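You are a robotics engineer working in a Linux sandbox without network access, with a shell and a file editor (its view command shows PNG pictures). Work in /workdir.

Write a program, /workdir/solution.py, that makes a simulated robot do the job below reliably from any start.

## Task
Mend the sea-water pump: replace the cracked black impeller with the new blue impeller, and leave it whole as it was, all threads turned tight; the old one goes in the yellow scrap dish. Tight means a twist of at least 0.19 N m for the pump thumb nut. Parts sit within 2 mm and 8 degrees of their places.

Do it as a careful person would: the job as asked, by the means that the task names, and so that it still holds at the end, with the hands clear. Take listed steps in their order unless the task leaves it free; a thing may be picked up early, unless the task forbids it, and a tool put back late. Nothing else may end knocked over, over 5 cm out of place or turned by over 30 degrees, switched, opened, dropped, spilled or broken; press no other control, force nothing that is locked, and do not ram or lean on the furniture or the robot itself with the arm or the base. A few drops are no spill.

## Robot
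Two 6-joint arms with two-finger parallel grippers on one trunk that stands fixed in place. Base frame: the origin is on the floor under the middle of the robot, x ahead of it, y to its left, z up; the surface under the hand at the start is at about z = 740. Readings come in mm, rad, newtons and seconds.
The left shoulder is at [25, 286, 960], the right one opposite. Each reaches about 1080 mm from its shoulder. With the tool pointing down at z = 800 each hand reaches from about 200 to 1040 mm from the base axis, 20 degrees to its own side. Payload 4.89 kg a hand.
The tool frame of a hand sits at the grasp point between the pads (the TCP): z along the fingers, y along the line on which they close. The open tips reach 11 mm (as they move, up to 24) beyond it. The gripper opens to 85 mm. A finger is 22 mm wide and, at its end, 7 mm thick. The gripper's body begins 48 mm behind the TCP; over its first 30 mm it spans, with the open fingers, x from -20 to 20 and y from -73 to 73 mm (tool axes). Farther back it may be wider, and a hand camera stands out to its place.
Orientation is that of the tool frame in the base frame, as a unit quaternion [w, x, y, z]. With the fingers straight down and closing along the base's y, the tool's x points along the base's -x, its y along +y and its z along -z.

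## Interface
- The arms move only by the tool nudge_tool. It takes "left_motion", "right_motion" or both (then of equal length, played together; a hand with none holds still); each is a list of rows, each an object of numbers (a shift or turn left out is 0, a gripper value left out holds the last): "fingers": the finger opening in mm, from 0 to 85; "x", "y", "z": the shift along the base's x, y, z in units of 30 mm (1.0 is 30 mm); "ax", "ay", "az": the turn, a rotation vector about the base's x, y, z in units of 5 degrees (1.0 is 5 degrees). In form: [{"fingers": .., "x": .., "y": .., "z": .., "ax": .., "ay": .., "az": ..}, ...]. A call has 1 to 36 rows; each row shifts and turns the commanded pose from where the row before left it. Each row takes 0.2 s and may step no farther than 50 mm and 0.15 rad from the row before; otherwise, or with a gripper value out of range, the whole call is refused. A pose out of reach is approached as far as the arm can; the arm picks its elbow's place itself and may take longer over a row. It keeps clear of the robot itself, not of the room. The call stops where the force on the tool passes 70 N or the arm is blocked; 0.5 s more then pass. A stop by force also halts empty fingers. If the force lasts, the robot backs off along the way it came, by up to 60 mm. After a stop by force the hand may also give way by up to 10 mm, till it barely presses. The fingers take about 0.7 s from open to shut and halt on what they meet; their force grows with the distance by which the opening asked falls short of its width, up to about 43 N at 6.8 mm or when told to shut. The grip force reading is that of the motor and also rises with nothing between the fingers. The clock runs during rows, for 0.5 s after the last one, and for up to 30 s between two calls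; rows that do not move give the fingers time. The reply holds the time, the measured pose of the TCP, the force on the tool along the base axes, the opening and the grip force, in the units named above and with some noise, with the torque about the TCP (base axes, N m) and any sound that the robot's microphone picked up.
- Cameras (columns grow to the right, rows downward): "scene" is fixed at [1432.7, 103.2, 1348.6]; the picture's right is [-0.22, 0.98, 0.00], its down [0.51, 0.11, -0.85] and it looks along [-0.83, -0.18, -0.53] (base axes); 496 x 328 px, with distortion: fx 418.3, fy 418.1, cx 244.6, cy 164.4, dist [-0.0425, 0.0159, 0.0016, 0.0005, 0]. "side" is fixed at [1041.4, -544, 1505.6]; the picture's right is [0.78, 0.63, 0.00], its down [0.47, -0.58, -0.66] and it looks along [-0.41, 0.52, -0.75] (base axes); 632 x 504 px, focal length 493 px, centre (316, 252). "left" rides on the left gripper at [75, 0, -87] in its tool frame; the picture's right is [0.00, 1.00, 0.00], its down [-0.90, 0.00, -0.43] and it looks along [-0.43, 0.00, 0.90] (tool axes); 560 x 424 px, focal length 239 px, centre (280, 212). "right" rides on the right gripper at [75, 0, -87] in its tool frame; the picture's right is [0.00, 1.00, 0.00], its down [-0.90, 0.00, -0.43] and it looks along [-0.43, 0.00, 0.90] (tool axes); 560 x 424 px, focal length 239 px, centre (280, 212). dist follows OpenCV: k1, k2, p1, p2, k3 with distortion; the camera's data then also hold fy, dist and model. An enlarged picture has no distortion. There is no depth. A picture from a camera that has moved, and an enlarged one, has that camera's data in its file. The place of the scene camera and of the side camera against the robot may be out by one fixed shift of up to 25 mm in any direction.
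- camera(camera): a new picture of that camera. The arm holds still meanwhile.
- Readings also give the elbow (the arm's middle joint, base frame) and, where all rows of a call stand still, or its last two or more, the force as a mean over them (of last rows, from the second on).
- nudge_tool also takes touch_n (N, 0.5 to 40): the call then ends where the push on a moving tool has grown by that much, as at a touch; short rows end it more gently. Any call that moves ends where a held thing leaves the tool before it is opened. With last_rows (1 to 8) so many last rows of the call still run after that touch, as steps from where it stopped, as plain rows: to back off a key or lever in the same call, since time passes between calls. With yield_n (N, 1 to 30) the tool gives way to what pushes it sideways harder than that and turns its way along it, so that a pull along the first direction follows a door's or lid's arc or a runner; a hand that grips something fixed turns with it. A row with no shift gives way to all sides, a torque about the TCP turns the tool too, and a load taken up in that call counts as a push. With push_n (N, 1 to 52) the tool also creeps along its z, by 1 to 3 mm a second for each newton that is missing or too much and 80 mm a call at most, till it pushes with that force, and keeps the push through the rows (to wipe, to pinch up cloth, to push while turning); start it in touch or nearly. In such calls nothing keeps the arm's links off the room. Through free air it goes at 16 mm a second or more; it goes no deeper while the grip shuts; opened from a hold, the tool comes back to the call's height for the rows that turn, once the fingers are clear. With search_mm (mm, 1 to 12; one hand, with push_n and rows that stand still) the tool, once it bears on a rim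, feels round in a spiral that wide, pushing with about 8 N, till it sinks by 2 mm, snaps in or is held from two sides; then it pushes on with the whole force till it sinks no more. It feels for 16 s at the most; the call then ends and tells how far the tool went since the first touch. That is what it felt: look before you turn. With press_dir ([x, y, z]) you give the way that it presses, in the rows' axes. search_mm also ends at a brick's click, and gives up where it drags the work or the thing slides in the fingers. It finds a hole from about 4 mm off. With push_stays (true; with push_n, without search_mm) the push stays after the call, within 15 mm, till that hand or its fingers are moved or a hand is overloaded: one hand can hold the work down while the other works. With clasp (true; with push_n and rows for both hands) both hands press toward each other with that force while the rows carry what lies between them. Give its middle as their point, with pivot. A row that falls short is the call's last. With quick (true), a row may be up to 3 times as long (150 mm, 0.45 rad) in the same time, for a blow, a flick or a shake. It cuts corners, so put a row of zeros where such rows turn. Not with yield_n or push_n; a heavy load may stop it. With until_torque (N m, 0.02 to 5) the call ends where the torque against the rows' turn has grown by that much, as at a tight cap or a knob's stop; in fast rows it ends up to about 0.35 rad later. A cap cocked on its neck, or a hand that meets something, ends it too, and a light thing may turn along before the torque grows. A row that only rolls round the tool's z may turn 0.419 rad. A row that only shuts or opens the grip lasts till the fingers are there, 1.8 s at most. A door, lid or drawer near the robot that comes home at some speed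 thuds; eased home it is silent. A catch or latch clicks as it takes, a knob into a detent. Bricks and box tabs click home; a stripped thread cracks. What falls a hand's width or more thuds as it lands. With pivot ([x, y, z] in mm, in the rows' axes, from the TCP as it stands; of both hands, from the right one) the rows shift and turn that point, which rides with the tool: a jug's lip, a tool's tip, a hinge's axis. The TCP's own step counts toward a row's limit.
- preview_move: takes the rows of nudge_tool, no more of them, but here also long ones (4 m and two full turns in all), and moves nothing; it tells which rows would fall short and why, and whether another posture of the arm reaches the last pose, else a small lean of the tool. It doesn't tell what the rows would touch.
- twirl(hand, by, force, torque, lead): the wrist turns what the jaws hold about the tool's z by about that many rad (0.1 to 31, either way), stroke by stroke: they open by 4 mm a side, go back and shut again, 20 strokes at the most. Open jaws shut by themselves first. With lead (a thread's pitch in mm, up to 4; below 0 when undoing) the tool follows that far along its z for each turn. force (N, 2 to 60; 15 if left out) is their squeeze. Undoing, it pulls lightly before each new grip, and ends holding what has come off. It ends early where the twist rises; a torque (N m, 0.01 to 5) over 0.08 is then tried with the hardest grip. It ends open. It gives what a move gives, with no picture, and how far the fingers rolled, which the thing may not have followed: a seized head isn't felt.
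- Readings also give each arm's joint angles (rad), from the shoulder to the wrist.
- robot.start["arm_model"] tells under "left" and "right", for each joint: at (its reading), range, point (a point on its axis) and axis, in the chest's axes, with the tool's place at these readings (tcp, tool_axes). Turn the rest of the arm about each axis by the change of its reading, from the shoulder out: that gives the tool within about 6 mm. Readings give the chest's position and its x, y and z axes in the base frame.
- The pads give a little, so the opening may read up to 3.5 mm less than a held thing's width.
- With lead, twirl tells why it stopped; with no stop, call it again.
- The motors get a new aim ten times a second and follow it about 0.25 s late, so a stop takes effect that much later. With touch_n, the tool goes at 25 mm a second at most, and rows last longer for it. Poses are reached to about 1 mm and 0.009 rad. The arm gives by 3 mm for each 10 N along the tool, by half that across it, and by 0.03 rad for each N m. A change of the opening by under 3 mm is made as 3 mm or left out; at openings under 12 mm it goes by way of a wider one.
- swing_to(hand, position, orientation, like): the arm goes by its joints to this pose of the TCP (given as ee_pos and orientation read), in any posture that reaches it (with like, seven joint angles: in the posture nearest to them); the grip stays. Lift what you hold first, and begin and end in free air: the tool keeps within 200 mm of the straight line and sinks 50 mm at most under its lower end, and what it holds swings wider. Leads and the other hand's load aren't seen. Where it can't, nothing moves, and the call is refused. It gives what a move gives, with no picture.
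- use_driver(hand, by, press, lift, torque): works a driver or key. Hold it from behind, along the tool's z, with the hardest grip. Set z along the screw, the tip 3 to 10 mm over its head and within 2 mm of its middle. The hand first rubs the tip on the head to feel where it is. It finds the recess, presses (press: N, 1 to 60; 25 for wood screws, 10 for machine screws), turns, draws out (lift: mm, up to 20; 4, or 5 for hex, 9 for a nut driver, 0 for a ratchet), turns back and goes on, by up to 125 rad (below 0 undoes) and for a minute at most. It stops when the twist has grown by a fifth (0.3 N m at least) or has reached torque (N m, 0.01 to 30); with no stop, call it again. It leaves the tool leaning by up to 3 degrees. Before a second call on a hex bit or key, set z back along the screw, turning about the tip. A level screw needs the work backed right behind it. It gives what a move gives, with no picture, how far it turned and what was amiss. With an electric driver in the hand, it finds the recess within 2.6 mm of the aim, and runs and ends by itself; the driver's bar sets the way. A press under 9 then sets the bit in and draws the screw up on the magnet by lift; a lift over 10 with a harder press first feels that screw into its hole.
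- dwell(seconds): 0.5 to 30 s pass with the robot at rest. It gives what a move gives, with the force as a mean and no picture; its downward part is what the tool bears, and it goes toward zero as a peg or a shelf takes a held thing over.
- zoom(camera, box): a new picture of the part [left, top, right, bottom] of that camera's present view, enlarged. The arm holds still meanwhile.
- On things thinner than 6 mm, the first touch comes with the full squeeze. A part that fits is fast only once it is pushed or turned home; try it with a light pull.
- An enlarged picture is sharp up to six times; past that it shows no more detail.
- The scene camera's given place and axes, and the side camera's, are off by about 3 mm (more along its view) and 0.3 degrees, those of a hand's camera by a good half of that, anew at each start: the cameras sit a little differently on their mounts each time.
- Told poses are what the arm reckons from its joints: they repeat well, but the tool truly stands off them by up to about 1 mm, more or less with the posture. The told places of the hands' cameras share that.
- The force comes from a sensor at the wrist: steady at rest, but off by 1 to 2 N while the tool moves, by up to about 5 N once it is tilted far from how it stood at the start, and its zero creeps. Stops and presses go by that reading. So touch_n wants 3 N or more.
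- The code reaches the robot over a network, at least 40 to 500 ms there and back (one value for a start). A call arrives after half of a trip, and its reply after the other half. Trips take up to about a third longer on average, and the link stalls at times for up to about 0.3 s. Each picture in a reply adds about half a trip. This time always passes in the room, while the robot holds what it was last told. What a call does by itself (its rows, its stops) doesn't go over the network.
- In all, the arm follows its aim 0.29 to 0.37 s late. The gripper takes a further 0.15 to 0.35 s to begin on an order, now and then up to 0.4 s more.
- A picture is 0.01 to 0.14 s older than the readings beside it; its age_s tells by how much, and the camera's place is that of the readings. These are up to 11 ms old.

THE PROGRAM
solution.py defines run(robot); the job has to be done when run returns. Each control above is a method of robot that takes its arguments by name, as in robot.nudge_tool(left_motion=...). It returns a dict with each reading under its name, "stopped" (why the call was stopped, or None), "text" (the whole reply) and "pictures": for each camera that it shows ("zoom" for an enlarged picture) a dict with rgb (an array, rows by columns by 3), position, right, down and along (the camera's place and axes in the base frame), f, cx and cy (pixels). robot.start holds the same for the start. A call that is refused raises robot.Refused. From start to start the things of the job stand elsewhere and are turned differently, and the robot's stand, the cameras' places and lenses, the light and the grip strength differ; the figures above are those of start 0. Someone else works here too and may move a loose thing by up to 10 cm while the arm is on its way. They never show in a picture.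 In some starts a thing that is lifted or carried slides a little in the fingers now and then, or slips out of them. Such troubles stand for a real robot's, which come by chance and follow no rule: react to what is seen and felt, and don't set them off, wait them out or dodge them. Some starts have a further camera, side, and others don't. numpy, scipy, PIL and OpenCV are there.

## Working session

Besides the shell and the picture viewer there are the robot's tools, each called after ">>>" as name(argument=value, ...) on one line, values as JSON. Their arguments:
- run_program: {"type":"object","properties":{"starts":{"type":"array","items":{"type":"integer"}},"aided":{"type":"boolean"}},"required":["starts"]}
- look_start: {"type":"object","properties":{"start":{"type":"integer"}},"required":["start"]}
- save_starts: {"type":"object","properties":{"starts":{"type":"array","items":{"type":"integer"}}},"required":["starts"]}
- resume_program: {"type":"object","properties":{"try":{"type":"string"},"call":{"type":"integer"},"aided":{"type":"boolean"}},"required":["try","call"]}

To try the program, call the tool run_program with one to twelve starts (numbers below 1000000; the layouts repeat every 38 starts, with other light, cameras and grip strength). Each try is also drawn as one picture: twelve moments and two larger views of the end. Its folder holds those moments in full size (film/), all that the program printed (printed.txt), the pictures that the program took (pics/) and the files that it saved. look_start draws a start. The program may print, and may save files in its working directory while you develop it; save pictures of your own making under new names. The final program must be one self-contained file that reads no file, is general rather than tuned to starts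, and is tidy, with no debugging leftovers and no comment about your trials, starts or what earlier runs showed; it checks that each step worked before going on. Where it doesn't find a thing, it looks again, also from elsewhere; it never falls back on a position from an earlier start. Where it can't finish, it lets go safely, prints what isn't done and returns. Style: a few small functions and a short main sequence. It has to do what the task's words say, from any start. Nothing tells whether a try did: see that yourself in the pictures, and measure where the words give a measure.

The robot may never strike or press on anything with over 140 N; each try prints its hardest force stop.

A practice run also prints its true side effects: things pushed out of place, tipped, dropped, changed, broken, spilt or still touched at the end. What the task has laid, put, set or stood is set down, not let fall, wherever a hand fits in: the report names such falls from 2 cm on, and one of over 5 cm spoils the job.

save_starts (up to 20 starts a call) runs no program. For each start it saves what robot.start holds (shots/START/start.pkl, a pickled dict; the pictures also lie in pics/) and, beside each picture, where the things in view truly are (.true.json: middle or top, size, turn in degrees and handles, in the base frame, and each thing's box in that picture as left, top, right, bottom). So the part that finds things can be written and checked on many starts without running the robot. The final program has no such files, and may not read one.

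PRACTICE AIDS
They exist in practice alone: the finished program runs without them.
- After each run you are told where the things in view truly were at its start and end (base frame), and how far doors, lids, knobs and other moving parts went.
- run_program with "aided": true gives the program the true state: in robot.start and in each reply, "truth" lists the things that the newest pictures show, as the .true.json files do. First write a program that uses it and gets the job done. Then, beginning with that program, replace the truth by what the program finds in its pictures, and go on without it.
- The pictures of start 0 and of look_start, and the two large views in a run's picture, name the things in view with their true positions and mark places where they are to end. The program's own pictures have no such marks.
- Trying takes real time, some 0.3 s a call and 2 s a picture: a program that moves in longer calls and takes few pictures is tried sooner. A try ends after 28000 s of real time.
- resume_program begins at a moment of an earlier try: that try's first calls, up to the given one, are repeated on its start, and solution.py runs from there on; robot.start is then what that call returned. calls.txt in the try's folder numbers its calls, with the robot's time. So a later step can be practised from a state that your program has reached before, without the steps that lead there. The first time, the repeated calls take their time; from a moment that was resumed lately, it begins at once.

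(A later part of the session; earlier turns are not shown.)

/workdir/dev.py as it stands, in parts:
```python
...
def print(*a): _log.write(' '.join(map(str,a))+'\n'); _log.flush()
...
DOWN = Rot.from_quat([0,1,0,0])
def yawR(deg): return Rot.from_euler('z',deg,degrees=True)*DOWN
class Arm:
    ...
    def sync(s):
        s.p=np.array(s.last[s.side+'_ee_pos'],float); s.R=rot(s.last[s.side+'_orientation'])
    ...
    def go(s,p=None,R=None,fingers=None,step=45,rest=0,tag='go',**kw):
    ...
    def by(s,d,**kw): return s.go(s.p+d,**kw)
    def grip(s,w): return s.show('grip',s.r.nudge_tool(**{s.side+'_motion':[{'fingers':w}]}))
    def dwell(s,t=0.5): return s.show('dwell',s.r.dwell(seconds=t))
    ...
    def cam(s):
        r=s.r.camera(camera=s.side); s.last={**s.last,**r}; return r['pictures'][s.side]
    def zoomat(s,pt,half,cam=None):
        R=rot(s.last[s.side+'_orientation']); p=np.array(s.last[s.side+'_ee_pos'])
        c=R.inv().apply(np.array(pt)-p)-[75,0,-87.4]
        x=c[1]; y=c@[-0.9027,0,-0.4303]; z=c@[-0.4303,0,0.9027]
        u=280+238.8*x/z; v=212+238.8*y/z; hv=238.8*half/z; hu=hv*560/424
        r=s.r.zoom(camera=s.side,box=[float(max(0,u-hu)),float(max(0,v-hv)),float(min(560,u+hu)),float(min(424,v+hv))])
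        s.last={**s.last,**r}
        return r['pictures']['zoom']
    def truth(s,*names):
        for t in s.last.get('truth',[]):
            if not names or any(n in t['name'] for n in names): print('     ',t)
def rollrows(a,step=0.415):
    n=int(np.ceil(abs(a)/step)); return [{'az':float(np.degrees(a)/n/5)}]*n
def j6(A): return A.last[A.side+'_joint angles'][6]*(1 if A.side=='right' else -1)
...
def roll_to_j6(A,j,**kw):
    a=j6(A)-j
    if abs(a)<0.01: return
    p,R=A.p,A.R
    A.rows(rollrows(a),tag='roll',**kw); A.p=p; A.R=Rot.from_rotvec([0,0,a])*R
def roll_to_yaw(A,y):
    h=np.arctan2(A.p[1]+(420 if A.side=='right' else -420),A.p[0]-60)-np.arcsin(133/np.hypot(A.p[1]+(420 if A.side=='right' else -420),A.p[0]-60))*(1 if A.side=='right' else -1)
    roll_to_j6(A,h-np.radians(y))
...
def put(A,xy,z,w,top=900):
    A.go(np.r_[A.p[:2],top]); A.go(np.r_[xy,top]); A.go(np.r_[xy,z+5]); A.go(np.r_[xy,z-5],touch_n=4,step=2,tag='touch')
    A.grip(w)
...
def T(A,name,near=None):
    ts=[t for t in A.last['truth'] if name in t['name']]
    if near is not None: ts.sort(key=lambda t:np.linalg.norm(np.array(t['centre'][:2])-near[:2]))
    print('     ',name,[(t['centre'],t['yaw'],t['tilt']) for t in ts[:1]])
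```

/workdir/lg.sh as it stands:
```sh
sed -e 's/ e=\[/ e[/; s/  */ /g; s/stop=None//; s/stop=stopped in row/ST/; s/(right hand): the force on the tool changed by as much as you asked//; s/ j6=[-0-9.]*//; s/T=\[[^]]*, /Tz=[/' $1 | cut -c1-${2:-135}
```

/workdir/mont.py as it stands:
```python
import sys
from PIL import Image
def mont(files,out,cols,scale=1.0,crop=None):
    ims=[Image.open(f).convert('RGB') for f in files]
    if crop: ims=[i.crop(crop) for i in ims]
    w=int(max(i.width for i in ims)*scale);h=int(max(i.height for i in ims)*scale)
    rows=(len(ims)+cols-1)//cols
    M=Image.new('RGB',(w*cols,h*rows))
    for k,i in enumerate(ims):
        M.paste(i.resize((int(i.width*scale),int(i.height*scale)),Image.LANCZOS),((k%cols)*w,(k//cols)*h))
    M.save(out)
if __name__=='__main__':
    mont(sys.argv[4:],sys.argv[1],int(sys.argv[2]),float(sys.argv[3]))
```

```bash
cd /workdir; sh lg.sh runs/010_start0/log.txt 400 | grep -v "^go"
```

```text
[(31.0, 31.2), (31.3, 31.2), (31.6, 31.2), (31.9, 31.2), (32.2, 32.4), (32.5, 32.4), (32.8, 32.4), (33.1, 33.4), (32.8, 32.3), (32.5, 32.3), (32.2, 32.3), (31.9, 32.3), (31.6, 31.3), (31.3, 31.4), (31.0, 31.4), (30.7, 30.4), (30.4, 30.4), (31.0, 30.4), (31.6, 31.5), (32.2, 32.2), (31.6, 31.3), (31.0, 31.3), (30.4, 30.3)]
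[(637.6, 637.5), (637.9, 637.5), (638.2, 637.5), (638.5, 637.5), (638.8, 638.6), (639.1, 638.6), (639.4, 638.6), (639.7, 639.7), (639.4, 639.6), (639.1, 638.8), (638.8, 638.8), (638.5, 638.8), (638.2, 637.6), (637.9, 637.6), (637.6, 637.6), (637.3, 637.6), (637.0, 636.8), (637.6, 637.7), (638.2, 637.8), (638.8, 638.8), (638.2, 638.8), (637.6, 637.5), (637.0, 636.7)]
grip t=397.5 p=[637.1, 30.5, 777.4] e[ 0.25 0.07 92.92] F=[0.1, 0.1, 1.3] Tz=[0.01] w=43.3 g=0.7  
 blue [([678.0, -5.0, 760.0], 3.0, 0)]
 blue [([678.0, -5.0, 760.0], 3.0, 0)]
ins t=404.7 p=[795.1, -94.6, 844.6] e[ 0.41 -0.08 90. ] F=[-0.1, -0.2, 0.5] Tz=[0.02] w=42.8 g=0.0  
ins t=406.4 p=[795.3, -94.8, 841.9] e[ 0.41 -0.08 90. ] F=[0.1, 0.4, 0.0] Tz=[0.01] w=42.8 g=0.2  
ins t=408.2 p=[795.4, -94.7, 835.6] e[ 0.41 -0.08 90. ] F=[0.3, -0.3, 0.6] Tz=[0.02] w=42.8 g=0.0  
ins t=410.3 p=[795.3, -94.6, 828.4] e[ 0.41 -0.08 90. ] F=[0.1, -0.1, 0.6] Tz=[0.02] w=42.8 g=0.0  
ins t=412.2 p=[795.3, -94.6, 823.6] e[ 0.41 -0.08 90. ] F=[0.2, -0.2, 0.7] Tz=[0.02] w=42.8 g=0.0  
ins t=413.7 p=[795.4, -94.7, 821.5] e[ 0.41 -0.08 90. ] F=[0.0, -0.1, 1.0] Tz=[0.02] w=42.8 g=0.0  
 blue [([678.0, -5.0, 760.0], 3.0, 0)]
grip t=415.4 p=[795.4, -94.7, 821.5] e[ 0.41 -0.08 90. ] F=[0.0, 0.0, 0.9] Tz=[0.02] w=50.8 g=0.0  
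 blue [([678.0, -5.0, 760.0], 3.0, 0)]
grip t=418.4 p=[795.4, -94.6, 822.4] e[ 0.41 -0.08 90. ] F=[0.1, -0.4, 0.6] Tz=[0.01] w=40.7 g=0.1  
touch t=424.9 p=[637.1, 30.5, 772.2] e[ 0.16 0. 90. ] F=[-0.5, -0.5, 2.3] Tz=[0.0] w=40.7 g=0.1  
grip t=426.3 p=[637.2, 30.4, 771.3] e[ 0.16 0. 90. ] F=[-0.4, 0.0, 0.6] Tz=[0.01] w=52.1 g=0.1  
 blue [([678.0, -5.0, 760.0], 3.0, 0)]
grip t=430.6 p=[636.8, 30.6, 776.9] e[ 0.16 0. 90. ] F=[0.0, 0.0, 0.5] Tz=[0.01] w=40.7 g=0.1  
 blue [([678.0, -5.0, 760.0], 3.0, 0)]
 blue [([678.0, -5.0, 760.0], 3.0, 0)]
ins t=437.7 p=[795.2, -95.2, 844.0] e[ 0.16 0. 90. ] F=[-0.1, -0.5, 0.9] Tz=[0.02] w=40.7 g=0.0  
ins t=439.4 p=[795.4, -95.2, 841.2] e[ 0.16 0. 90. ] F=[0.0, -0.2, 0.7] Tz=[0.02] w=40.7 g=0.1  
ins t=441.2 p=[795.4, -95.1, 834.7] e[ 0.16 0. 90. ] F=[-0.1, -0.6, 1.2] Tz=[0.02] w=40.7 g=0.0  
ins t=443.3 p=[795.5, -95.4, 827.8] e[ 0.16 0. 90. ] F=[-0.2, -0.1, 1.0] Tz=[0.01] w=40.7 g=0.1  
ins t=445.2 p=[795.4, -95.0, 822.7] e[ 0.16 0. 90. ] F=[0.0, 0.0, 0.5] Tz=[0.02] w=40.7 g=0.0  
ins t=446.7 p=[795.5, -95.1, 820.8] e[ 0.16 0. 90. ] F=[0.7, -0.3, 0.3] Tz=[0.02] w=40.7 g=0.0  
 blue [([678.0, -5.0, 760.0], 3.0, 0)]
grip t=448.6 p=[795.5, -95.1, 820.8] e[ 0.16 0. 90. ] F=[0.7, -0.1, 0.9] Tz=[0.02] w=50.8 g=0.0  
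 blue [([678.0, -5.0, 760.0], 3.0, 0)]
grip t=451.5 p=[795.6, -95.1, 822.0] e[ 0.16 0. 90. ] F=[0.7, -0.1, 0.8] Tz=[0.01] w=40.7 g=0.1  
touch t=458.0 p=[637.3, 31.0, 772.2] e[ 0.08 0.08 90. ] F=[-0.9, -0.7, 3.8] Tz=[0.01] w=40.7 g=0.0  
grip t=459.5 p=[637.1, 30.7, 771.1] e[ 0.08 0.08 90. ] F=[0.2, 0.0, 1.1] Tz=[0.03] w=52.1 g=0.0  
 blue [([678.0, -5.0, 760.0], 3.0, 0)]
grip t=463.7 p=[636.9, 30.9, 776.0] e[ 0. 0. 90.] F=[-0.1, 0.4, 0.5] Tz=[0.02] w=38.9 g=0.0  
 blue [([678.0, -5.0, 760.0], 3.0, 0)]
 blue [([678.0, -5.0, 760.0], 3.0, 0)]
ins t=470.9 p=[794.9, -95.4, 843.7] e[ 0. 0. 90.] F=[0.4, -0.2, 0.3] Tz=[0.02] w=38.9 g=0.1  
ins t=472.6 p=[794.9, -95.3, 840.2] e[ 0. 0. 90.] F=[0.1, -0.3, 0.3] Tz=[0.01] w=38.9 g=0.1  
ins t=474.5 p=[795.2, -95.4, 834.2] e[ 0. 0. 90.] F=[-0.3, 0.2, 0.8] Tz=[0.02] w=38.9 g=0.0  
ins t=476.5 p=[795.0, -95.2, 827.1] e[ 0.08 0.08 90. ] F=[0.3, -0.4, 1.3] Tz=[0.02] w=38.9 g=0.0  
ins t=478.4 p=[795.0, -95.3, 822.0] e[ 0. 0. 90.] F=[-0.3, -0.5, 0.4] Tz=[0.03] w=38.9 g=0.1  
ins t=479.9 p=[794.8, -95.3, 819.9] e[ 0. 0. 90.] F=[-0.6, -0.5, 0.8] Tz=[0.03] w=38.9 g=0.0  
 blue [([678.0, -5.0, 760.0], 3.0, 0)]
grip t=481.8 p=[794.8, -95.3, 820.0] e[ 0. 0. 90.] F=[-0.4, -0.1, 0.7] Tz=[0.02] w=50.8 g=0.0  
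 blue [([678.0, -5.0, 760.0], 3.0, 0)]
grip t=484.7 p=[795.1, -95.2, 820.9] e[ 0. 0. 90.] F=[0.0, -0.4, 0.6] Tz=[0.02] w=40.7 g=0.1  
touch t=492.5 p=[638.0, 29.9, 772.3] e[ 0. 0. 90.] F=[-0.5, 0.0, 1.5] Tz=[0.03] w=40.7 g=0.1 ST 5 (right hand): the force on the tool changed by as much as was asked; the commanded pose now lies on the row's line, as far along as the tool got ["stopped in row 5 (right hand): the force on the tool changed by as much as was asked; the commanded pose now lies on the row's line, as far along as the to
grip t=494.0 p=[638.0, 29.9, 772.2] e[ 0. 0. 90.] F=[-0.2, -0.1, 0.7] Tz=[0.03] w=52.1 g=0.2  
 blue [([678.0, -5.0, 760.0], 3.0, 0)]
```

```bash
cd /workdir; sh lg.sh runs/010_start0/log.txt 300 | sed -n '4,11p'; P=runs/010_start0/pics; python3 mont.py v/a.png 2 0.85 $(ls $P/*zoom.png | tail -12 | head -2)
```

```text
go t=394.4 p=[637.6, 30.5, 831.0] e[ 0.25 0.07 92.92] F=[-0.1, -0.3, 0.5] Tz=[0.0] w=52.1 g=0.0  
go t=395.9 p=[637.1, 30.6, 777.0] e[ 0.25 0.07 92.92] F=[0.0, 0.0, 0.7] Tz=[0.0] w=52.1 g=0.1  
grip t=397.5 p=[637.1, 30.5, 777.4] e[ 0.25 0.07 92.92] F=[0.1, 0.1, 1.3] Tz=[0.01] w=43.3 g=0.7  
go t=399.5 p=[636.7, 30.1, 876.6] e[ 0.25 0.07 92.92] F=[0.3, 0.0, -0.2] Tz=[0.0] w=43.3 g=1.0  
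go t=401.6 p=[795.4, -95.1, 875.6] e[ 0.49 0. 90. ] F=[0.0, 0.2, 0.9] Tz=[0.01] w=42.8 g=0.1  
 blue [([678.0, -5.0, 760.0], 3.0, 0)]
go t=402.6 p=[795.2, -94.8, 848.5] e[ 0.49 0. 90. ] F=[0.2, -0.1, 0.8] Tz=[0.01] w=42.8 g=0.0  
 blue [([678.0, -5.0, 760.0], 3.0, 0)]
```

View /workdir/v/a.png

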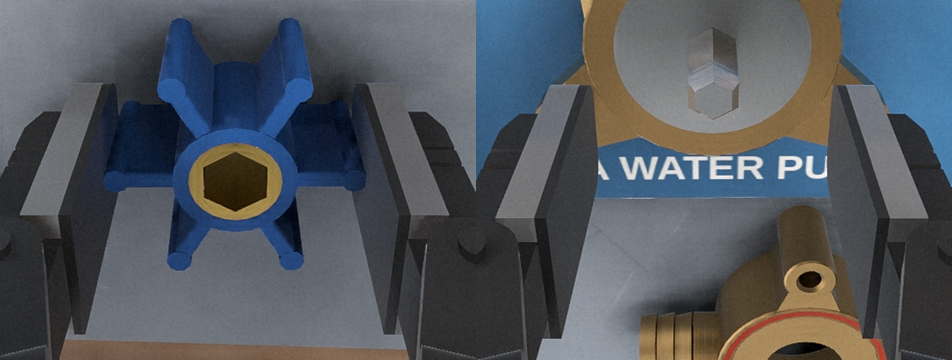

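```bash
cd /workdir; cat > e.py <<'E'
def run(robot):
    c=np.array([795.3,-95.0,841]); A=Arm(robot,'right')
    for w,w2 in ((38,None),(36,41),(40,None),(41.5,None)):
        print('---',w,w2)
        A.go([637.3,30.7,830],yawR(93 if w==38 else 90),fingers=52)
        A.go([637.3,30.7,776.5],step=20); A.grip(w); A.zoomat([637,30,771],30)
        A.by([0,0,100],step=25); A.go(np.r_[c[:2],875],yawR(90),rest=1,step=25); T(A,'blue')
        A.go(np.r_[A.p[:2],846]); 
        if w2: A.grip(w2)
        A.zoomat(A.p-[0,0,7],30); T(A,'blue')
        for z in (842,838,833,828,823): A.go(np.r_[A.p[:2],z],step=2,rest=2,touch_n=8,tag='ins')
        A.zoomat(A.p-[0,0,7],30); T(A,'blue')
        A.grip(51); A.go(np.r_[c[:2],822.5]); A.zoomat(c-[0,0,24],30); T(A,'blue')
        A.grip(36); put(A,[637.3,30.7],776.5,52,top=875); T(A,'blue')
E
cat dev.py e.py > solution.py
```

```text
(no output)
```

>>> resume_program(try="009_start0", call=150, aided=true)

```text
start 0: the program ran to its end; ended at 479 s after 93 calls; force stops 0; side effects: none; picture: runs/011_start0/film.png
truly, at the start (base frame, mm): new blue impeller middle [637.0, 30.0, 760.0], turned 3.0 degrees; pump chamber middle [795.0, -104.0, 808.0], turned 180.0 degrees; pump cover middle [795.0, -104.0, 830.0], turned 180.0 degrees; pump thumb nut middle [795.0, -134.0, 833.0], turned 180.0 degrees; pump thumb nut middle [829.0, -76.0, 833.0], turned 180.0 degrees; pump thumb nut middle [761.0, -76.0, 833.0], turned 180.0 degrees; yellow scrap dish inside top [495.0, -90.0, 753.0], turned 180.0 degrees; pump leaflet middle [833.0, -377.0, 873.0], turned 179.0 degrees; yellow scrap dish middle [495.0, -90.0, 761.0], turned 180.0 degrees; pump pedestal middle [795.0, -95.0, 793.0], turned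 180.0 degrees
truly, at the end (base frame, mm): new blue impeller middle [737.0, -48.0, 772.0], turned 1.0 degrees; pump chamber middle [766.0, 24.0, 762.0], turned 180.0 degrees; pump cover middle [625.0, -110.0, 758.0], turned 180.0 degrees; pump thumb nut middle [575.0, -186.0, 756.0], turned 93.0 degrees; pump thumb nut middle [620.0, -186.0, 756.0], turned 80.0 degrees; pump thumb nut middle [667.0, -185.0, 756.0], turned 81.0 degrees; cracked black impeller middle [496.0, -90.0, 764.0], turned 180.0 degrees; yellow scrap dish inside top [495.0, -90.0, 753.0], turned 180.0 degrees; yellow scrap dish middle [495.0, -90.0, 761.0], turned 180.0 degrees; pump kit board middle [795.0, -70.0, 744.0], turned 180.0 degrees; pump pedestal middle [795.0, -96.0, 793.0], turned 180.0 degrees; pump leaflet middle [833.0, -377.0, 873.0], turned 179.0 degrees
```

```bash
cd /workdir; sh lg.sh runs/011_start0/log.txt 110 | grep -v "^go"
```

```text
--- 38 None
grip t=346.7 p=[636.9, 30.6, 778.1] e[ 0.24 0.08 92.76] F=[-0.9, 0.1, 3.0] Tz=[0.0] w=38.9 g=2.9  
 blue [([796.0, -97.0, 857.0], 0.0, 0)]
 blue [([796.0, -97.0, 828.0], 0.0, 0)]
ins t=354.9 p=[795.4, -95.5, 843.0] e[ 0.32 0. 89.84] F=[-0.6, 0.6, 2.0] Tz=[0.01] w=38.4 g=1.8  
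ins t=356.1 p=[794.7, -95.3, 839.2] e[ 0.41 0.08 89.84] F=[-1.8, 0.1, 2.2] Tz=[0.01] w=38.4 g=1.5 ST 4 (right 
ins t=358.2 p=[794.8, -95.0, 832.9] e[ 0.32 0. 89.84] F=[0.0, -0.3, 0.5] Tz=[0.01] w=44.1 g=26.7  
ins t=360.1 p=[794.9, -94.7, 828.5] e[ 0.32 -0.16 89.84] F=[-0.5, 2.7, 2.5] Tz=[0.01] w=44.1 g=26.7  
ins t=361.9 p=[794.9, -94.5, 826.2] e[ 0.16 0. 89.92] F=[-1.3, 2.3, 8.5] Tz=[0.04] w=44.1 g=27.4  
 blue [([795.0, -96.0, 813.0], 0.0, 4)]
grip t=364.6 p=[794.9, -94.5, 826.1] e[ 0.32 0. 89.84] F=[0.3, 0.0, 1.2] Tz=[0.01] w=51.2 g=0.1  
 blue [([795.0, -95.0, 806.0], 1.0, 0)]
grip t=368.4 p=[795.1, -95.5, 822.5] e[ 0.32 0. 89.84] F=[-0.2, -0.1, 1.1] Tz=[0.02] w=44.1 g=42.2  
touch t=374.7 p=[637.5, 30.5, 776.3] e[ 0.32 0. 89.84] F=[0.3, 0.1, 1.0] Tz=[0.01] w=44.1 g=42.2 ST 5 (right h
grip t=376.2 p=[637.5, 30.5, 776.2] e[ 0.32 0. 89.84] F=[0.1, -0.1, 0.9] Tz=[0.02] w=52.1 g=0.0  
 blue [([638.0, 31.0, 760.0], 1.0, 0)]
--- 36 41
grip t=380.4 p=[637.0, 30.4, 777.3] e[ 0.16 0. 89.84] F=[-0.1, 0.1, 2.6] Tz=[0.02] w=36.8 g=3.4  
 blue [([796.0, -96.0, 857.0], 1.0, 0)]
grip t=387.9 p=[795.6, -95.3, 845.7] e[ 0.32 0. 89.84] F=[-0.3, 0.2, 1.2] Tz=[0.01] w=41.6 g=0.3  
 blue [([796.0, -95.0, 821.0], 0.0, 3)]
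ins t=390.1 p=[795.3, -95.2, 842.1] e[ 0.41 -0.08 89.84] F=[-0.8, 0.0, 1.4] Tz=[0.02] w=41.6 g=0.5  
ins t=392.4 p=[795.3, -95.2, 837.2] e[ 0.32 0. 89.84] F=[0.2, 0.0, 1.0] Tz=[0.02] w=44.1 g=11.9  
ins t=394.2 p=[795.3, -95.2, 833.2] e[ 0.32 0. 89.84] F=[-0.5, 0.0, 0.9] Tz=[0.01] w=44.1 g=12.7  
ins t=396.1 p=[795.1, -95.3, 830.0] e[ 0.16 0. 89.84] F=[-1.5, -0.9, 4.1] Tz=[0.01] w=44.1 g=12.1  
ins t=397.8 p=[795.1, -95.3, 829.6] e[ 0.32 0. 89.84] F=[0.2, 0.0, 0.8] Tz=[0.01] w=44.1 g=11.9 ST 5 (right ha
 blue [([796.0, -95.0, 806.0], 0.0, 0)]
grip t=399.7 p=[795.2, -95.3, 829.7] e[ 0.32 0. 89.84] F=[-0.1, -0.1, 0.6] Tz=[0.01] w=51.7 g=0.0  
 blue [([796.0, -95.0, 806.0], 0.0, 0)]
grip t=403.4 p=[795.3, -95.4, 822.4] e[ 0.41 -0.08 89.84] F=[0.2, -0.4, 0.8] Tz=[0.01] w=44.1 g=41.6  
touch t=409.9 p=[637.8, 30.8, 776.4] e[ 0.32 0. 89.84] F=[0.4, 0.0, 0.8] Tz=[0.0] w=44.1 g=41.9 ST 5 (right ha
grip t=411.4 p=[637.7, 30.8, 776.4] e[ 0.32 0. 89.84] F=[0.2, 0.2, 0.6] Tz=[0.0] w=52.1 g=0.1  
 blue [([638.0, 31.0, 760.0], 0.0, 0)]
--- 40 None
grip t=415.7 p=[637.6, 30.0, 777.4] e[-0.08 -0.08 89.84] F=[0.3, 0.1, 2.2] Tz=[0.01] w=40.3 g=1.8  
 blue [([796.0, -96.0, 857.0], 0.0, 0)]
 blue [([796.0, -95.0, 828.0], 0.0, 0)]
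ins t=423.9 p=[795.6, -96.3, 842.3] e[ 0. -0.16 89.84] F=[-0.8, -0.2, 1.4] Tz=[0.02] w=40.3 g=1.5  
ins t=425.6 p=[794.9, -95.9, 839.0] e[ 0.16 0. 89.84] F=[-4.4, -0.6, 3.6] Tz=[0.05] w=41.2 g=4.5  
ins t=428.1 p=[795.0, -95.7, 832.9] e[-0.24 -0.08 89.84] F=[-0.6, 0.0, 1.2] Tz=[0.02] w=44.1 g=21.6  
ins t=429.9 p=[795.0, -95.5, 827.1] e[-0.24 -0.08 89.84] F=[-0.6, 0.0, 1.0] Tz=[0.01] w=44.1 g=21.3  
ins t=431.8 p=[795.0, -95.7, 822.2] e[-0.24 -0.08 89.84] F=[-0.2, 0.0, 0.2] Tz=[0.02] w=44.1 g=21.2  
 blue [([796.0, -95.0, 808.0], 0.0, 1)]
grip t=434.1 p=[795.5, -95.6, 822.4] e[-0.24 -0.08 89.84] F=[0.2, 0.0, 0.7] Tz=[0.02] w=51.2 g=0.0  
 blue [([795.0, -95.0, 806.0], 0.0, 0)]
grip t=437.6 p=[795.2, -95.9, 822.5] e[ 0.08 -0.08 89.84] F=[-2.9, 0.0, 0.9] Tz=[0.02] w=44.1 g=42.1  
touch t=444.1 p=[637.7, 30.1, 776.4] e[-0.08 -0.08 89.84] F=[0.0, 0.3, 1.0] Tz=[0.01] w=44.1 g=41.9 ST 5 (righ
grip t=445.6 p=[637.7, 30.1, 776.4] e[-0.08 -0.08 89.84] F=[-0.2, 0.0, 0.9] Tz=[0.02] w=52.1 g=0.1  
 blue [([638.0, 30.0, 760.0], 0.0, 0)]
--- 41.5 None
grip t=449.7 p=[637.3, 30.2, 777.2] e[-0.16 -0.16 90.41] F=[0.4, 0.0, 1.3] Tz=[0.02] w=42.4 g=1.3  
 blue [([737.0, -48.0, 772.0], 1.0, 0)]
 blue [([737.0, -48.0, 772.0], 1.0, 0)]
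ins t=457.8 p=[795.4, -95.5, 841.7] e[-0.08 -0.08 90.4 ] F=[-0.2, -0.1, 0.1] Tz=[0.01] w=42.0 g=0.0  
ins t=459.6 p=[795.4, -95.6, 837.9] e[-0.08 -0.08 90.4 ] F=[0.3, 0.2, 0.8] Tz=[0.03] w=42.0 g=0.0  
ins t=461.4 p=[795.3, -95.5, 833.2] e[-0.08 -0.08 90.4 ] F=[-0.3, 0.1, 0.9] Tz=[0.02] w=42.0 g=0.0  
ins t=463.3 p=[795.4, -95.6, 828.0] e[-0.08 -0.08 90.4 ] F=[-0.3, -0.3, 0.7] Tz=[0.0] w=42.0 g=0.0  
ins t=465.1 p=[795.5, -95.4, 822.6] e[-0.08 -0.08 90.4 ] F=[-0.2, 0.0, 0.8] Tz=[0.02] w=42.0 g=0.0  
 blue [([737.0, -48.0, 772.0], 1.0, 0)]
grip t=467.1 p=[795.5, -95.4, 822.6] e[-0.08 -0.08 90.4 ] F=[0.0, -0.2, 0.9] Tz=[0.03] w=50.8 g=0.1  
 blue [([737.0, -48.0, 772.0], 1.0, 0)]
grip t=470.0 p=[795.6, -95.7, 821.4] e[-0.08 -0.08 90.4 ] F=[-0.1, 0.0, 0.5] Tz=[0.03] w=35.9 g=0.0  
touch t=477.0 p=[637.8, 30.1, 773.0] e[-0.08 -0.08 90.4 ] F=[0.3, 0.1, 1.3] Tz=[0.02] w=35.9 g=0.0 ST 5 (right
grip t=478.5 p=[637.8, 30.1, 772.9] e[-0.08 -0.08 90.4 ] F=[0.0, 0.1, 0.6] Tz=[0.01] w=52.1 g=0.1  
 blue [([737.0, -48.0, 772.0], 1.0, 0)]
```

```bash
cd /workdir; tail -2 runs/009_start0/calls.txt; cat > e.py <<'E'
def run(robot):
    c=np.array([795.3,-95.3,841]); A=Arm(robot,'right'); A.dwell(); A.sync()
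    g=c+[0,-9.4,0]; sc=c[:2]+[-30,120.3]
    roll_to_yaw(A,0); A.go(np.r_[sc,880],DOWN,fingers=85); A.go(np.r_[sc,815]); A.go(np.r_[sc,773.5]); A.grip(60); A.go(np.r_[sc,875])
    A.go(np.r_[g[:2]+[1.0,0],868]); A.zoomat(A.p,55); T(A,'chamber')
    for z in (863,861,859,857,850,840,830,823,820,817): A.go(np.r_[A.p[:2],z],step=2,rest=2,touch_n=15,tag='ins')
    A.grip(85); A.go(np.r_[A.p[:2],880]); A.zoomat(c-[0,0,20],55); T(A,'chamber')
    s=np.array([625.3,-99.9,781.6])
    A.go(np.r_[s[:2],880],fingers=32); A.go(s+[0,0,30]); A.go(s); A.grip(0); A.go(np.r_[s[:2],880])
    A.go(np.r_[c[:2]+[1.0,0],880]); A.zoomat(A.p-[0,0,25],55); T(A,'cover')
    for z in (872,870,868,866,860,856,854,851): A.go(np.r_[A.p[:2],z],step=2,rest=2,touch_n=15,tag='ins')
    A.grip(32); A.go(np.r_[A.p[:2],890]); A.zoomat(c-[0,0,20],55); T(A,'cover')
    s=np.array([666.5,-184.6,776.8]); n=c+[-33.8,19.5,0]
    A.go(np.r_[s[:2],890],fingers=34); A.go(s+[0,0,30]); A.go(s); A.grip(0); A.go(np.r_[s[:2],885])
    A.go(np.r_[n[:2],880]); A.zoomat(A.p-[0,0,12],25); T(A,'nut',n)
    roll_to_j6(A,-2.8)
    A.go(np.r_[n[:2],870])
    for z in (866,864,862,860,858): A.go(np.r_[A.p[:2],z],step=2,rest=2,touch_n=6,tag='ins')
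    A.zoomat(A.p-[0,0,12],25); T(A,'nut',n)
    p=A.p.copy()
    for k in range(6):
        rows=([{'fingers':31},{'z':(1.5 if k>1 else 3)/30}]+rollrows(5.6)+[{'fingers':22},{'z':-1.5/30}] if k else [])+rollrows(-5.6)
        A.rows(rows,tag='stroke',); A.zoomat(A.p-[0,0,12],25); T(A,'nut',n)
    A.rows([{'fingers':31},{'z':1.5/30}]+rollrows(5.6)+[{'fingers':22}],tag='back')
E
cat dev.py e.py > solution.py
```

```text
178 378.7 s nudge_tool
179 378.9 s zoom
```

>>> resume_program(try="009_start0", call=179, aided=true)

```text
start 0: the program ran to its end; ended at 515 s after 68 calls; force stops 0; side effects: pm nut2 is still touched; picture: runs/012_start0/film.png
truly, at the start (base frame, mm): new blue impeller middle [637.0, 30.0, 760.0], turned 3.0 degrees; pump chamber middle [795.0, -104.0, 808.0], turned 180.0 degrees; pump cover middle [795.0, -104.0, 830.0], turned 180.0 degrees; pump thumb nut middle [795.0, -134.0, 833.0], turned 180.0 degrees; pump thumb nut middle [829.0, -76.0, 833.0], turned 180.0 degrees; pump thumb nut middle [761.0, -76.0, 833.0], turned 180.0 degrees; yellow scrap dish inside top [495.0, -90.0, 753.0], turned 180.0 degrees; pump leaflet middle [833.0, -377.0, 873.0], turned 179.0 degrees; yellow scrap dish middle [495.0, -90.0, 761.0], turned 180.0 degrees; pump pedestal middle [795.0, -95.0, 793.0], turned 180.0 degrees
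truly, at the end (base frame, mm): new blue impeller middle [795.0, -96.0, 806.0], turned 1.0 degrees; pump chamber middle [796.0, -105.0, 808.0], turned 180.0 degrees; pump cover middle [796.0, -104.0, 830.0], turned 180.0 degrees; pump thumb nut middle [575.0, -186.0, 756.0], turned 93.0 degrees; pump thumb nut middle [620.0, -186.0, 756.0], turned 80.0 degrees; pump thumb nut middle [762.0, -76.0, 834.0], turned 131.0 degrees; cracked black impeller middle [496.0, -90.0, 764.0], turned 180.0 degrees; yellow scrap dish inside top [495.0, -90.0, 753.0], turned 180.0 degrees; pump pedestal middle [795.0, -95.0, 793.0], turned 180.0 degrees; pump kit board middle [795.0, -70.0, 744.0], turned 180.0 degrees; yellow scrap dish middle [495.0, -90.0, 761.0], turned 180.0 degrees; pump leaflet middle [833.0, -377.0, 873.0], turned 179.0 degrees
```

```bash
cd /workdir; sh lg.sh runs/012_start0/log.txt 110 | grep -v "^go"; tail -1 runs/012_start0/calls.txt
```

```text
dwell t=380.4 p=[796.1, -95.5, 879.5] e[-0.07 0.41 92.43] F=[0.4, -0.1, 0.0] Tz=[0.01] w=50.8 g=0.0  
roll t=382.0 p=[796.3, -95.4, 880.0] e[-0.23 0.23 -0.57] F=[-0.4, -0.1, 0.2] Tz=[0.0] w=50.8 g=0.0  
grip t=387.5 p=[764.7, 24.9, 774.1] e[-0.11 -0.11 -0.23] F=[-0.5, -3.2, 0.9] Tz=[0.02] w=75.6 g=43.3  
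 chamber [([797.0, -105.0, 856.0], 180.0, 0)]
ins t=392.8 p=[796.2, -104.6, 863.2] e[-0.11 -0. -0.23] F=[-0.1, 0.2, -3.8] Tz=[0.0] w=75.6 g=42.9  
ins t=394.2 p=[796.3, -104.4, 861.8] e[-0.11 -0. -0.23] F=[0.3, 0.1, -3.7] Tz=[0.02] w=75.6 g=43.2  
ins t=395.7 p=[795.6, -104.3, 860.5] e[-0.11 -0. -0.23] F=[-1.6, 0.5, -0.7] Tz=[-0.03] w=75.6 g=42.2  
ins t=397.2 p=[795.4, -104.2, 857.8] e[ 0. 0. -0.23] F=[-1.5, 0.2, -4.5] Tz=[-0.02] w=75.6 g=42.9  
ins t=399.3 p=[795.3, -104.2, 849.9] e[-0.11 -0. -0.23] F=[-0.2, 0.2, -4.4] Tz=[0.0] w=75.6 g=43.0  
ins t=401.6 p=[795.6, -104.0, 840.0] e[-0.11 -0. -0.23] F=[-0.6, -0.2, -4.0] Tz=[0.0] w=75.6 g=42.3  
ins t=403.8 p=[795.5, -104.0, 830.0] e[-0.11 -0. -0.23] F=[-0.5, 0.1, -4.1] Tz=[0.0] w=75.6 g=42.5  
ins t=405.9 p=[795.6, -103.9, 822.7] e[-0.11 -0. -0.23] F=[-0.9, -0.4, -4.1] Tz=[0.02] w=75.6 g=43.1  
ins t=407.6 p=[795.5, -104.1, 820.2] e[-0.11 -0. -0.23] F=[-0.2, 0.2, -4.1] Tz=[0.01] w=75.6 g=42.7  
ins t=409.3 p=[795.6, -104.1, 820.1] e[-0.11 -0.11 -0.23] F=[-1.9, -1.0, 5.3] Tz=[0.02] w=75.6 g=43.1  
grip t=411.6 p=[795.4, -104.2, 820.2] e[ 0. -0.11 -0.23] F=[-0.1, 0.2, 1.0] Tz=[0.01] w=85.3 g=0.1  
 chamber [([796.0, -105.0, 808.0], -180.0, 0)]
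grip t=419.3 p=[624.9, -99.8, 781.7] e[-0. 0.11 -0.34] F=[0.1, 0.0, 0.9] Tz=[0.01] w=20.8 g=42.4  
 cover [([796.0, -105.0, 856.0], 180.0, 0)]
ins t=424.9 p=[795.9, -94.4, 872.3] e[-0.11 0.11 -0.23] F=[-0.1, -0.2, -1.0] Tz=[0.02] w=20.8 g=43.2  
ins t=426.4 p=[796.1, -94.3, 869.8] e[-0.11 0.11 -0.34] F=[-0.3, 0.1, -1.5] Tz=[0.01] w=20.8 g=43.3  
ins t=427.9 p=[796.1, -94.2, 868.8] e[-0.11 0.11 -0.23] F=[-0.7, -0.4, -0.4] Tz=[0.02] w=20.8 g=42.7  
ins t=429.4 p=[795.9, -94.4, 865.6] e[-0.12 0.23 -0.34] F=[-1.2, 0.0, -1.3] Tz=[0.02] w=20.8 g=42.6  
ins t=431.3 p=[795.8, -94.3, 859.9] e[-0.11 0.11 -0.34] F=[0.4, 0.3, -0.9] Tz=[0.01] w=20.8 g=42.9  
ins t=433.1 p=[795.9, -94.4, 855.8] e[-0.11 0.11 -0.34] F=[-0.3, -0.3, -1.3] Tz=[0.02] w=20.8 g=43.2  
ins t=434.6 p=[795.9, -94.5, 854.2] e[-0. 0.11 -0.34] F=[-0.6, -0.8, -0.8] Tz=[0.02] w=20.8 g=42.4  
ins t=436.3 p=[795.9, -94.5, 854.2] e[-0. 0.11 -0.34] F=[-0.7, -1.1, 3.7] Tz=[0.01] w=20.8 g=42.6  
grip t=438.2 p=[795.8, -94.4, 854.2] e[-0. 0.11 -0.34] F=[-0.2, 0.0, 0.4] Tz=[0.02] w=31.9 g=0.1  
 cover [([796.0, -105.0, 830.0], 180.0, 0)]
grip t=445.9 p=[666.2, -183.8, 776.4] e[ 0.11 -0.11 -0.23] F=[0.1, -0.5, 0.4] Tz=[0.02] w=24.4 g=42.6  
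 nut [([762.0, -75.0, 861.0], 80.0, 1)]
roll t=452.1 p=[761.0, -74.6, 880.0] e[ -0.22 -0.35 176.91] F=[0.2, -0.5, 0.0] Tz=[0.02] w=24.4 g=42.6  
ins t=454.9 p=[761.2, -74.8, 866.4] e[ -0.1 -0.35 176.79] F=[0.0, 0.0, 0.5] Tz=[0.02] w=24.4 g=42.6  
ins t=456.4 p=[761.2, -74.7, 864.4] e[ -0.1 -0.35 176.79] F=[0.3, -0.3, 0.0] Tz=[0.02] w=24.4 g=43.0  
ins t=457.9 p=[761.3, -74.6, 862.2] e[ -0.1 -0.35 176.79] F=[0.3, 0.0, -0.1] Tz=[0.02] w=24.4 g=43.1  
ins t=459.4 p=[761.3, -74.8, 860.2] e[ -0.1 -0.35 176.79] F=[-0.2, -0.9, 0.3] Tz=[0.02] w=24.4 g=42.9  
ins t=460.6 p=[760.8, -75.1, 859.0] e[ -0.1 -0.35 176.79] F=[-1.2, -1.5, 1.5] Tz=[0.02] w=24.4 g=42.7 ST 2 (ri
 nut [([762.0, -76.0, 839.0], -103.0, 0)]
stroke t=464.8 p=[761.1, -75.0, 858.3] e[ -0.22 -0.29 -143.78] F=[-0.5, -0.3, -2.2] Tz=[0.03] w=24.4 g=43.3  
 nut [([762.0, -76.0, 839.0], -64.0, 0)]
stroke t=473.4 p=[761.1, -74.9, 861.3] e[ -0.03 -0.47 -144.36] F=[-0.2, -0.1, 4.5] Tz=[0.03] w=24.8 g=20.8  
 nut [([762.0, -76.0, 838.0], -26.0, 0)]
stroke t=482.3 p=[760.6, -75.4, 861.2] e[ -0.32 -0.26 -144.25] F=[0.2, -0.1, 3.8] Tz=[0.04] w=24.8 g=16.4  
 nut [([762.0, -76.0, 837.0], 14.0, 0)]
stroke t=491.0 p=[761.0, -75.0, 861.0] e[ -0.14 -0.44 -144.36] F=[0.6, 0.2, 0.9] Tz=[0.04] w=24.4 g=15.8  
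 nut [([762.0, -76.0, 836.0], 53.0, 0)]
stroke t=499.9 p=[760.9, -75.0, 861.2] e[ 0.11 -0.4 -144.14] F=[0.1, -0.3, 3.9] Tz=[0.04] w=24.8 g=20.8  
 nut [([762.0, -76.0, 835.0], 92.0, 0)]
stroke t=509.0 p=[760.8, -75.1, 860.9] e[ 0. -0.36 -144. ] F=[0.2, -0.1, 0.8] Tz=[0.05] w=24.8 g=15.6  
 nut [([762.0, -76.0, 834.0], 131.0, 0)]
back t=514.5 p=[760.6, -74.9, 862.0] e[ 0.12 -0.34 176.91] F=[0.0, -0.3, 0.5] Tz=[-0.01] w=24.4 g=17.0  
247 514.5 s nudge_tool
```

```bash
cd /workdir; cat > e.py <<'E'
def run(robot):
    c=np.array([795.8,-94.5,841]); A=Arm(robot,'right'); n=c+[-33.8,19.5,0]
    def step(a,**kw):
        r=A.r.nudge_tool(right_motion=rollrows(-a,0.2)+[{},{},{}],**kw); A.last=r; A.sync()
        ts=[t for t in r.get('truth',[]) if 'nut' in t['name'] and t['centre'][2]>800]
        print(round(j6(A),3),r['right_ft_torque'][2],r['right_ft_force'],r['right_grasp_force'],r['stopped'],[l for l in r['text'].split('\n') if 'sound' in l or 'hear' in l],[(t['yaw']) for t in ts])
        return r
    step(2.0); A.cam(); T(A,'nut',n)
    for k in range(16):
        r=step(0.2)
        if k%4==3: A.cam(); T(A,'nut',n)
    A.cam(); T(A,'nut',n)
    A.rows([{'fingers':31}]+rollrows(4.5)+[{'fingers':0}],tag='back')
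    for k in range(14):
        r=step(0.1 if k<8 else 0.3)
        if k%4==3: A.cam(); T(A,'nut',n)
    A.cam(); T(A,'nut',n)
    A.grip(31); A.by([0,0,30]); roll_to_yaw(A,0)
    A.go(c+[0,0,40],DOWN); A.go(c+[0,0,13]); A.grip(0)
    for k in range(6): A.by([-5,0,0],step=2,rest=2,tag='drag')
    A.cam(); A.truth('pedestal','cover')
    A.by([30,0,0],step=3,rest=2,tag='drag')
    for k in range(4): A.by([0,0,3],step=2,rest=2,tag='lift')
    A.cam(); A.truth('pedestal','cover')
    A.by([0,0,-12],step=2); A.grip(31); A.by([0,0,40])
E
cat dev.py e.py > solution.py
```

```text
(no output)
```

>>> resume_program(try="012_start0", call=247, aided=true)

```text
start 0: the program ran to its end; ended at 617 s after 64 calls; force stops 0; side effects: none; picture: runs/013_start0/film.png
truly, at the start (base frame, mm): new blue impeller middle [637.0, 30.0, 760.0], turned 3.0 degrees; pump chamber middle [795.0, -104.0, 808.0], turned 180.0 degrees; pump cover middle [795.0, -104.0, 830.0], turned 180.0 degrees; pump thumb nut middle [795.0, -134.0, 833.0], turned 180.0 degrees; pump thumb nut middle [829.0, -76.0, 833.0], turned 180.0 degrees; pump thumb nut middle [761.0, -76.0, 833.0], turned 180.0 degrees; yellow scrap dish inside top [495.0, -90.0, 753.0], turned 180.0 degrees; pump leaflet middle [833.0, -377.0, 873.0], turned 179.0 degrees; yellow scrap dish middle [495.0, -90.0, 761.0], turned 180.0 degrees; pump pedestal middle [795.0, -95.0, 793.0], turned 180.0 degrees
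truly, at the end (base frame, mm): new blue impeller middle [781.0, -95.0, 806.0], turned 2.0 degrees; pump chamber middle [781.0, -104.0, 808.0], turned -179.0 degrees; pump cover middle [781.0, -104.0, 831.0], turned -179.0 degrees; pump thumb nut middle [575.0, -185.0, 756.0], turned 93.0 degrees; pump thumb nut middle [620.0, -186.0, 756.0], turned 80.0 degrees; pump thumb nut middle [747.0, -76.0, 833.0], turned -149.0 degrees; cracked black impeller middle [496.0, -90.0, 764.0], turned 180.0 degrees; yellow scrap dish inside top [495.0, -90.0, 753.0], turned 180.0 degrees; pump pedestal middle [781.0, -95.0, 793.0], turned -179.0 degrees; pump kit board middle [795.0, -70.0, 744.0], turned 180.0 degrees; pump leaflet middle [833.0, -377.0, 873.0], turned 179.0 degrees; yellow scrap dish middle [495.0, -90.0, 761.0], turned 180.0 degrees
```

```bash
cd /workdir; sh lg.sh runs/013_start0/log.txt 130 | grep -v "^go"
```

```text
-0.801 -0.02 [0.2, -0.8, 0.7] 16.5 None [] [16.0]
 nut [([762.0, -76.0, 834.0], 16.0, 0)]
-0.602 0.0 [0.3, 0.2, 0.4] 15.9 None [] [5.0]
-0.401 -0.01 [0.6, -0.3, 0.3] 16.7 None [] [-7.0]
-0.201 0.01 [0.1, -0.4, 0.8] 16.6 None [] [-18.0]
0.0 -0.01 [-0.2, -0.3, 0.5] 16.4 None [] [-30.0]
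 nut [([762.0, -76.0, 834.0], -30.0, 0)]
0.201 0.0 [-0.7, -0.5, 0.1] 16.5 None [] [-41.0]
0.4 0.01 [-0.2, -0.2, 0.3] 16.0 None [] [-53.0]
0.6 0.01 [-0.9, 0.1, 0.2] 15.9 None [] [-64.0]
0.799 0.0 [-0.7, -0.6, -3.1] 16.2 None [] [-75.0]
 nut [([762.0, -76.0, 834.0], -75.0, 0)]
0.998 0.04 [-0.8, -0.4, -0.4] 16.4 None [] [-87.0]
1.197 0.05 [-0.8, -0.4, -0.5] 16.4 None [] [-98.0]
1.398 0.05 [-0.9, -0.3, 0.6] 16.1 None [] [-109.0]
1.597 0.04 [-0.6, -0.2, -0.4] 16.5 None [] [-120.0]
 nut [([762.0, -76.0, 833.0], -120.0, 0)]
1.798 0.06 [0.0, 0.2, 0.9] 16.2 None [] [-131.0]
1.993 0.07 [-0.7, -0.3, 0.2] 16.2 None [] [-141.0]
2.194 0.07 [-0.7, 0.2, 0.3] 17.1 None [] [-150.0]
2.403 0.0 [-0.1, -0.1, 0.6] 0.0 stopped in row 4 (right hand): the held thing left the tool; the commanded pose is now the measure
 nut [([762.0, -76.0, 833.0], -152.0, 0)]
 nut [([762.0, -76.0, 833.0], -152.0, 0)]
back t=555.1 p=[761.1, -75.1, 865.8] e[ -0. -0.62 136.72] F=[-0.9, -0.9, 3.9] Tz=[0.02] w=0.0 g=33.1  
-2.004 0.04 [0.3, 0.7, 3.7] 32.3 None [] [-152.0]
-1.902 0.04 [1.6, 0.0, 3.9] 35.1 None [] [-152.0]
-1.806 0.04 [1.7, -0.1, 4.3] 33.0 None [] [-152.0]
-1.703 0.04 [0.2, -0.3, 5.3] 33.0 None [] [-152.0]
 nut [([762.0, -76.0, 833.0], -152.0, 0)]
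-1.599 0.04 [-0.1, -0.1, 4.6] 32.5 None [] [-152.0]
-1.501 0.03 [-0.5, -0.1, 4.9] 35.0 None [] [-152.0]
-1.403 0.04 [1.5, 0.9, 4.8] 32.8 None [] [-152.0]
-1.3 0.03 [2.0, 0.4, 4.7] 32.8 None [] [-152.0]
 nut [([762.0, -76.0, 833.0], -152.0, 0)]
-1.002 0.03 [1.2, -1.3, 4.8] 32.8 None [] [-152.0]
-0.7 0.04 [-0.3, -2.8, 5.3] 32.3 None [] [-152.0]
-0.394 0.04 [2.5, -1.7, 4.6] 32.9 None [] [-152.0]
-0.098 0.05 [0.0, -2.5, 5.5] 32.9 None [] [-152.0]
 nut [([761.0, -76.0, 833.0], -152.0, 0)]
0.206 0.04 [-0.5, -2.0, 5.5] 32.8 None [] [-152.0]
0.499 0.07 [-1.7, -2.1, 6.2] 34.6 None [] [-152.0]
 nut [([762.0, -76.0, 833.0], -152.0, 0)]
grip t=583.5 p=[760.7, -75.6, 865.6] e[ -0.41 -0.5 -12.06] F=[0.1, 0.4, 0.7] Tz=[0.02] w=30.9 g=0.0  
roll t=585.7 p=[761.9, -75.5, 893.2] e[ 0. -0.34 -0.11] F=[-0.3, 0.1, 0.0] Tz=[0.01] w=30.9 g=0.0  
grip t=589.5 p=[796.1, -94.3, 852.1] e[ 0.46 -0.34 -0.23] F=[0.1, -0.3, 0.5] Tz=[0.0] w=20.8 g=43.4  
drag t=591.4 p=[795.8, -94.3, 852.1] e[ 0.35 -0.92 -0.23] F=[11.6, 1.3, 0.4] Tz=[0.03] w=20.8 g=42.7  
drag t=593.3 p=[795.0, -94.3, 852.2] e[ 0.58 -1.83 -0.24] F=[26.3, 2.9, 0.4] Tz=[0.01] w=20.8 g=42.8  
drag t=595.2 p=[789.3, -94.2, 852.5] e[ 0.46 -1.83 -0.24] F=[27.5, 2.5, 0.6] Tz=[0.01] w=20.8 g=43.0  
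drag t=597.0 p=[783.9, -94.2, 852.7] e[ 0.46 -1.72 -0.24] F=[25.3, 2.9, -0.4] Tz=[0.01] w=20.8 g=42.5  
drag t=598.9 p=[778.9, -94.3, 852.4] e[ 0.46 -1.72 -0.24] F=[25.1, 2.3, 0.1] Tz=[0.01] w=20.8 g=42.9  
drag t=600.8 p=[773.2, -94.6, 852.7] e[ 0.46 -1.72 -0.24] F=[23.8, 1.5, 0.5] Tz=[0.05] w=20.8 g=42.6  
 {'name': 'pump cover', 'centre': [778.0, -104.0, 831.0], 'size': [83.0, 76.0, 19.0], 'yaw': -179.0, 'tilt': 1, 'foot_top_z': [821
 {'name': 'pump pedestal', 'centre': [778.0, -95.0, 793.0], 'size': [190.0, 140.0, 88.0], 'yaw': -179.0, 'tilt': 0, 'foot_top_z': 
drag t=604.5 p=[787.3, -93.8, 851.6] e[-0.12 1.26 -0.12] F=[-25.9, -3.8, 5.1] Tz=[0.01] w=20.8 g=42.6  
lift t=606.1 p=[787.4, -93.8, 851.6] e[-0.12 1.26 -0.12] F=[-23.1, -2.1, -0.6] Tz=[0.03] w=20.8 g=42.5  
lift t=607.8 p=[787.5, -93.8, 851.7] e[-0.12 1.26 -0.23] F=[-22.1, -1.9, -6.1] Tz=[0.0] w=20.8 g=42.3  
lift t=609.5 p=[787.7, -93.8, 851.7] e[-0.12 1.15 -0.23] F=[-20.5, -1.3, -12.2] Tz=[0.01] w=20.8 g=43.1  
lift t=611.1 p=[790.1, -93.8, 851.8] e[-0. 0.92 -0.23] F=[-12.9, -1.7, -18.1] Tz=[0.01] w=20.8 g=43.4  
 {'name': 'pump cover', 'centre': [781.0, -104.0, 831.0], 'size': [83.0, 76.0, 19.0], 'yaw': -179.0, 'tilt': 1, 'foot_top_z': [821
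 {'name': 'pump pedestal', 'centre': [781.0, -95.0, 793.0], 'size': [190.0, 140.0, 88.0], 'yaw': -179.0, 'tilt': 0, 'foot_top_z': 
grip t=615.6 p=[790.1, -93.9, 851.8] e[-0. 1.03 -0.23] F=[0.0, 0.3, 0.4] Tz=[0.01] w=30.9 g=0.0  
```

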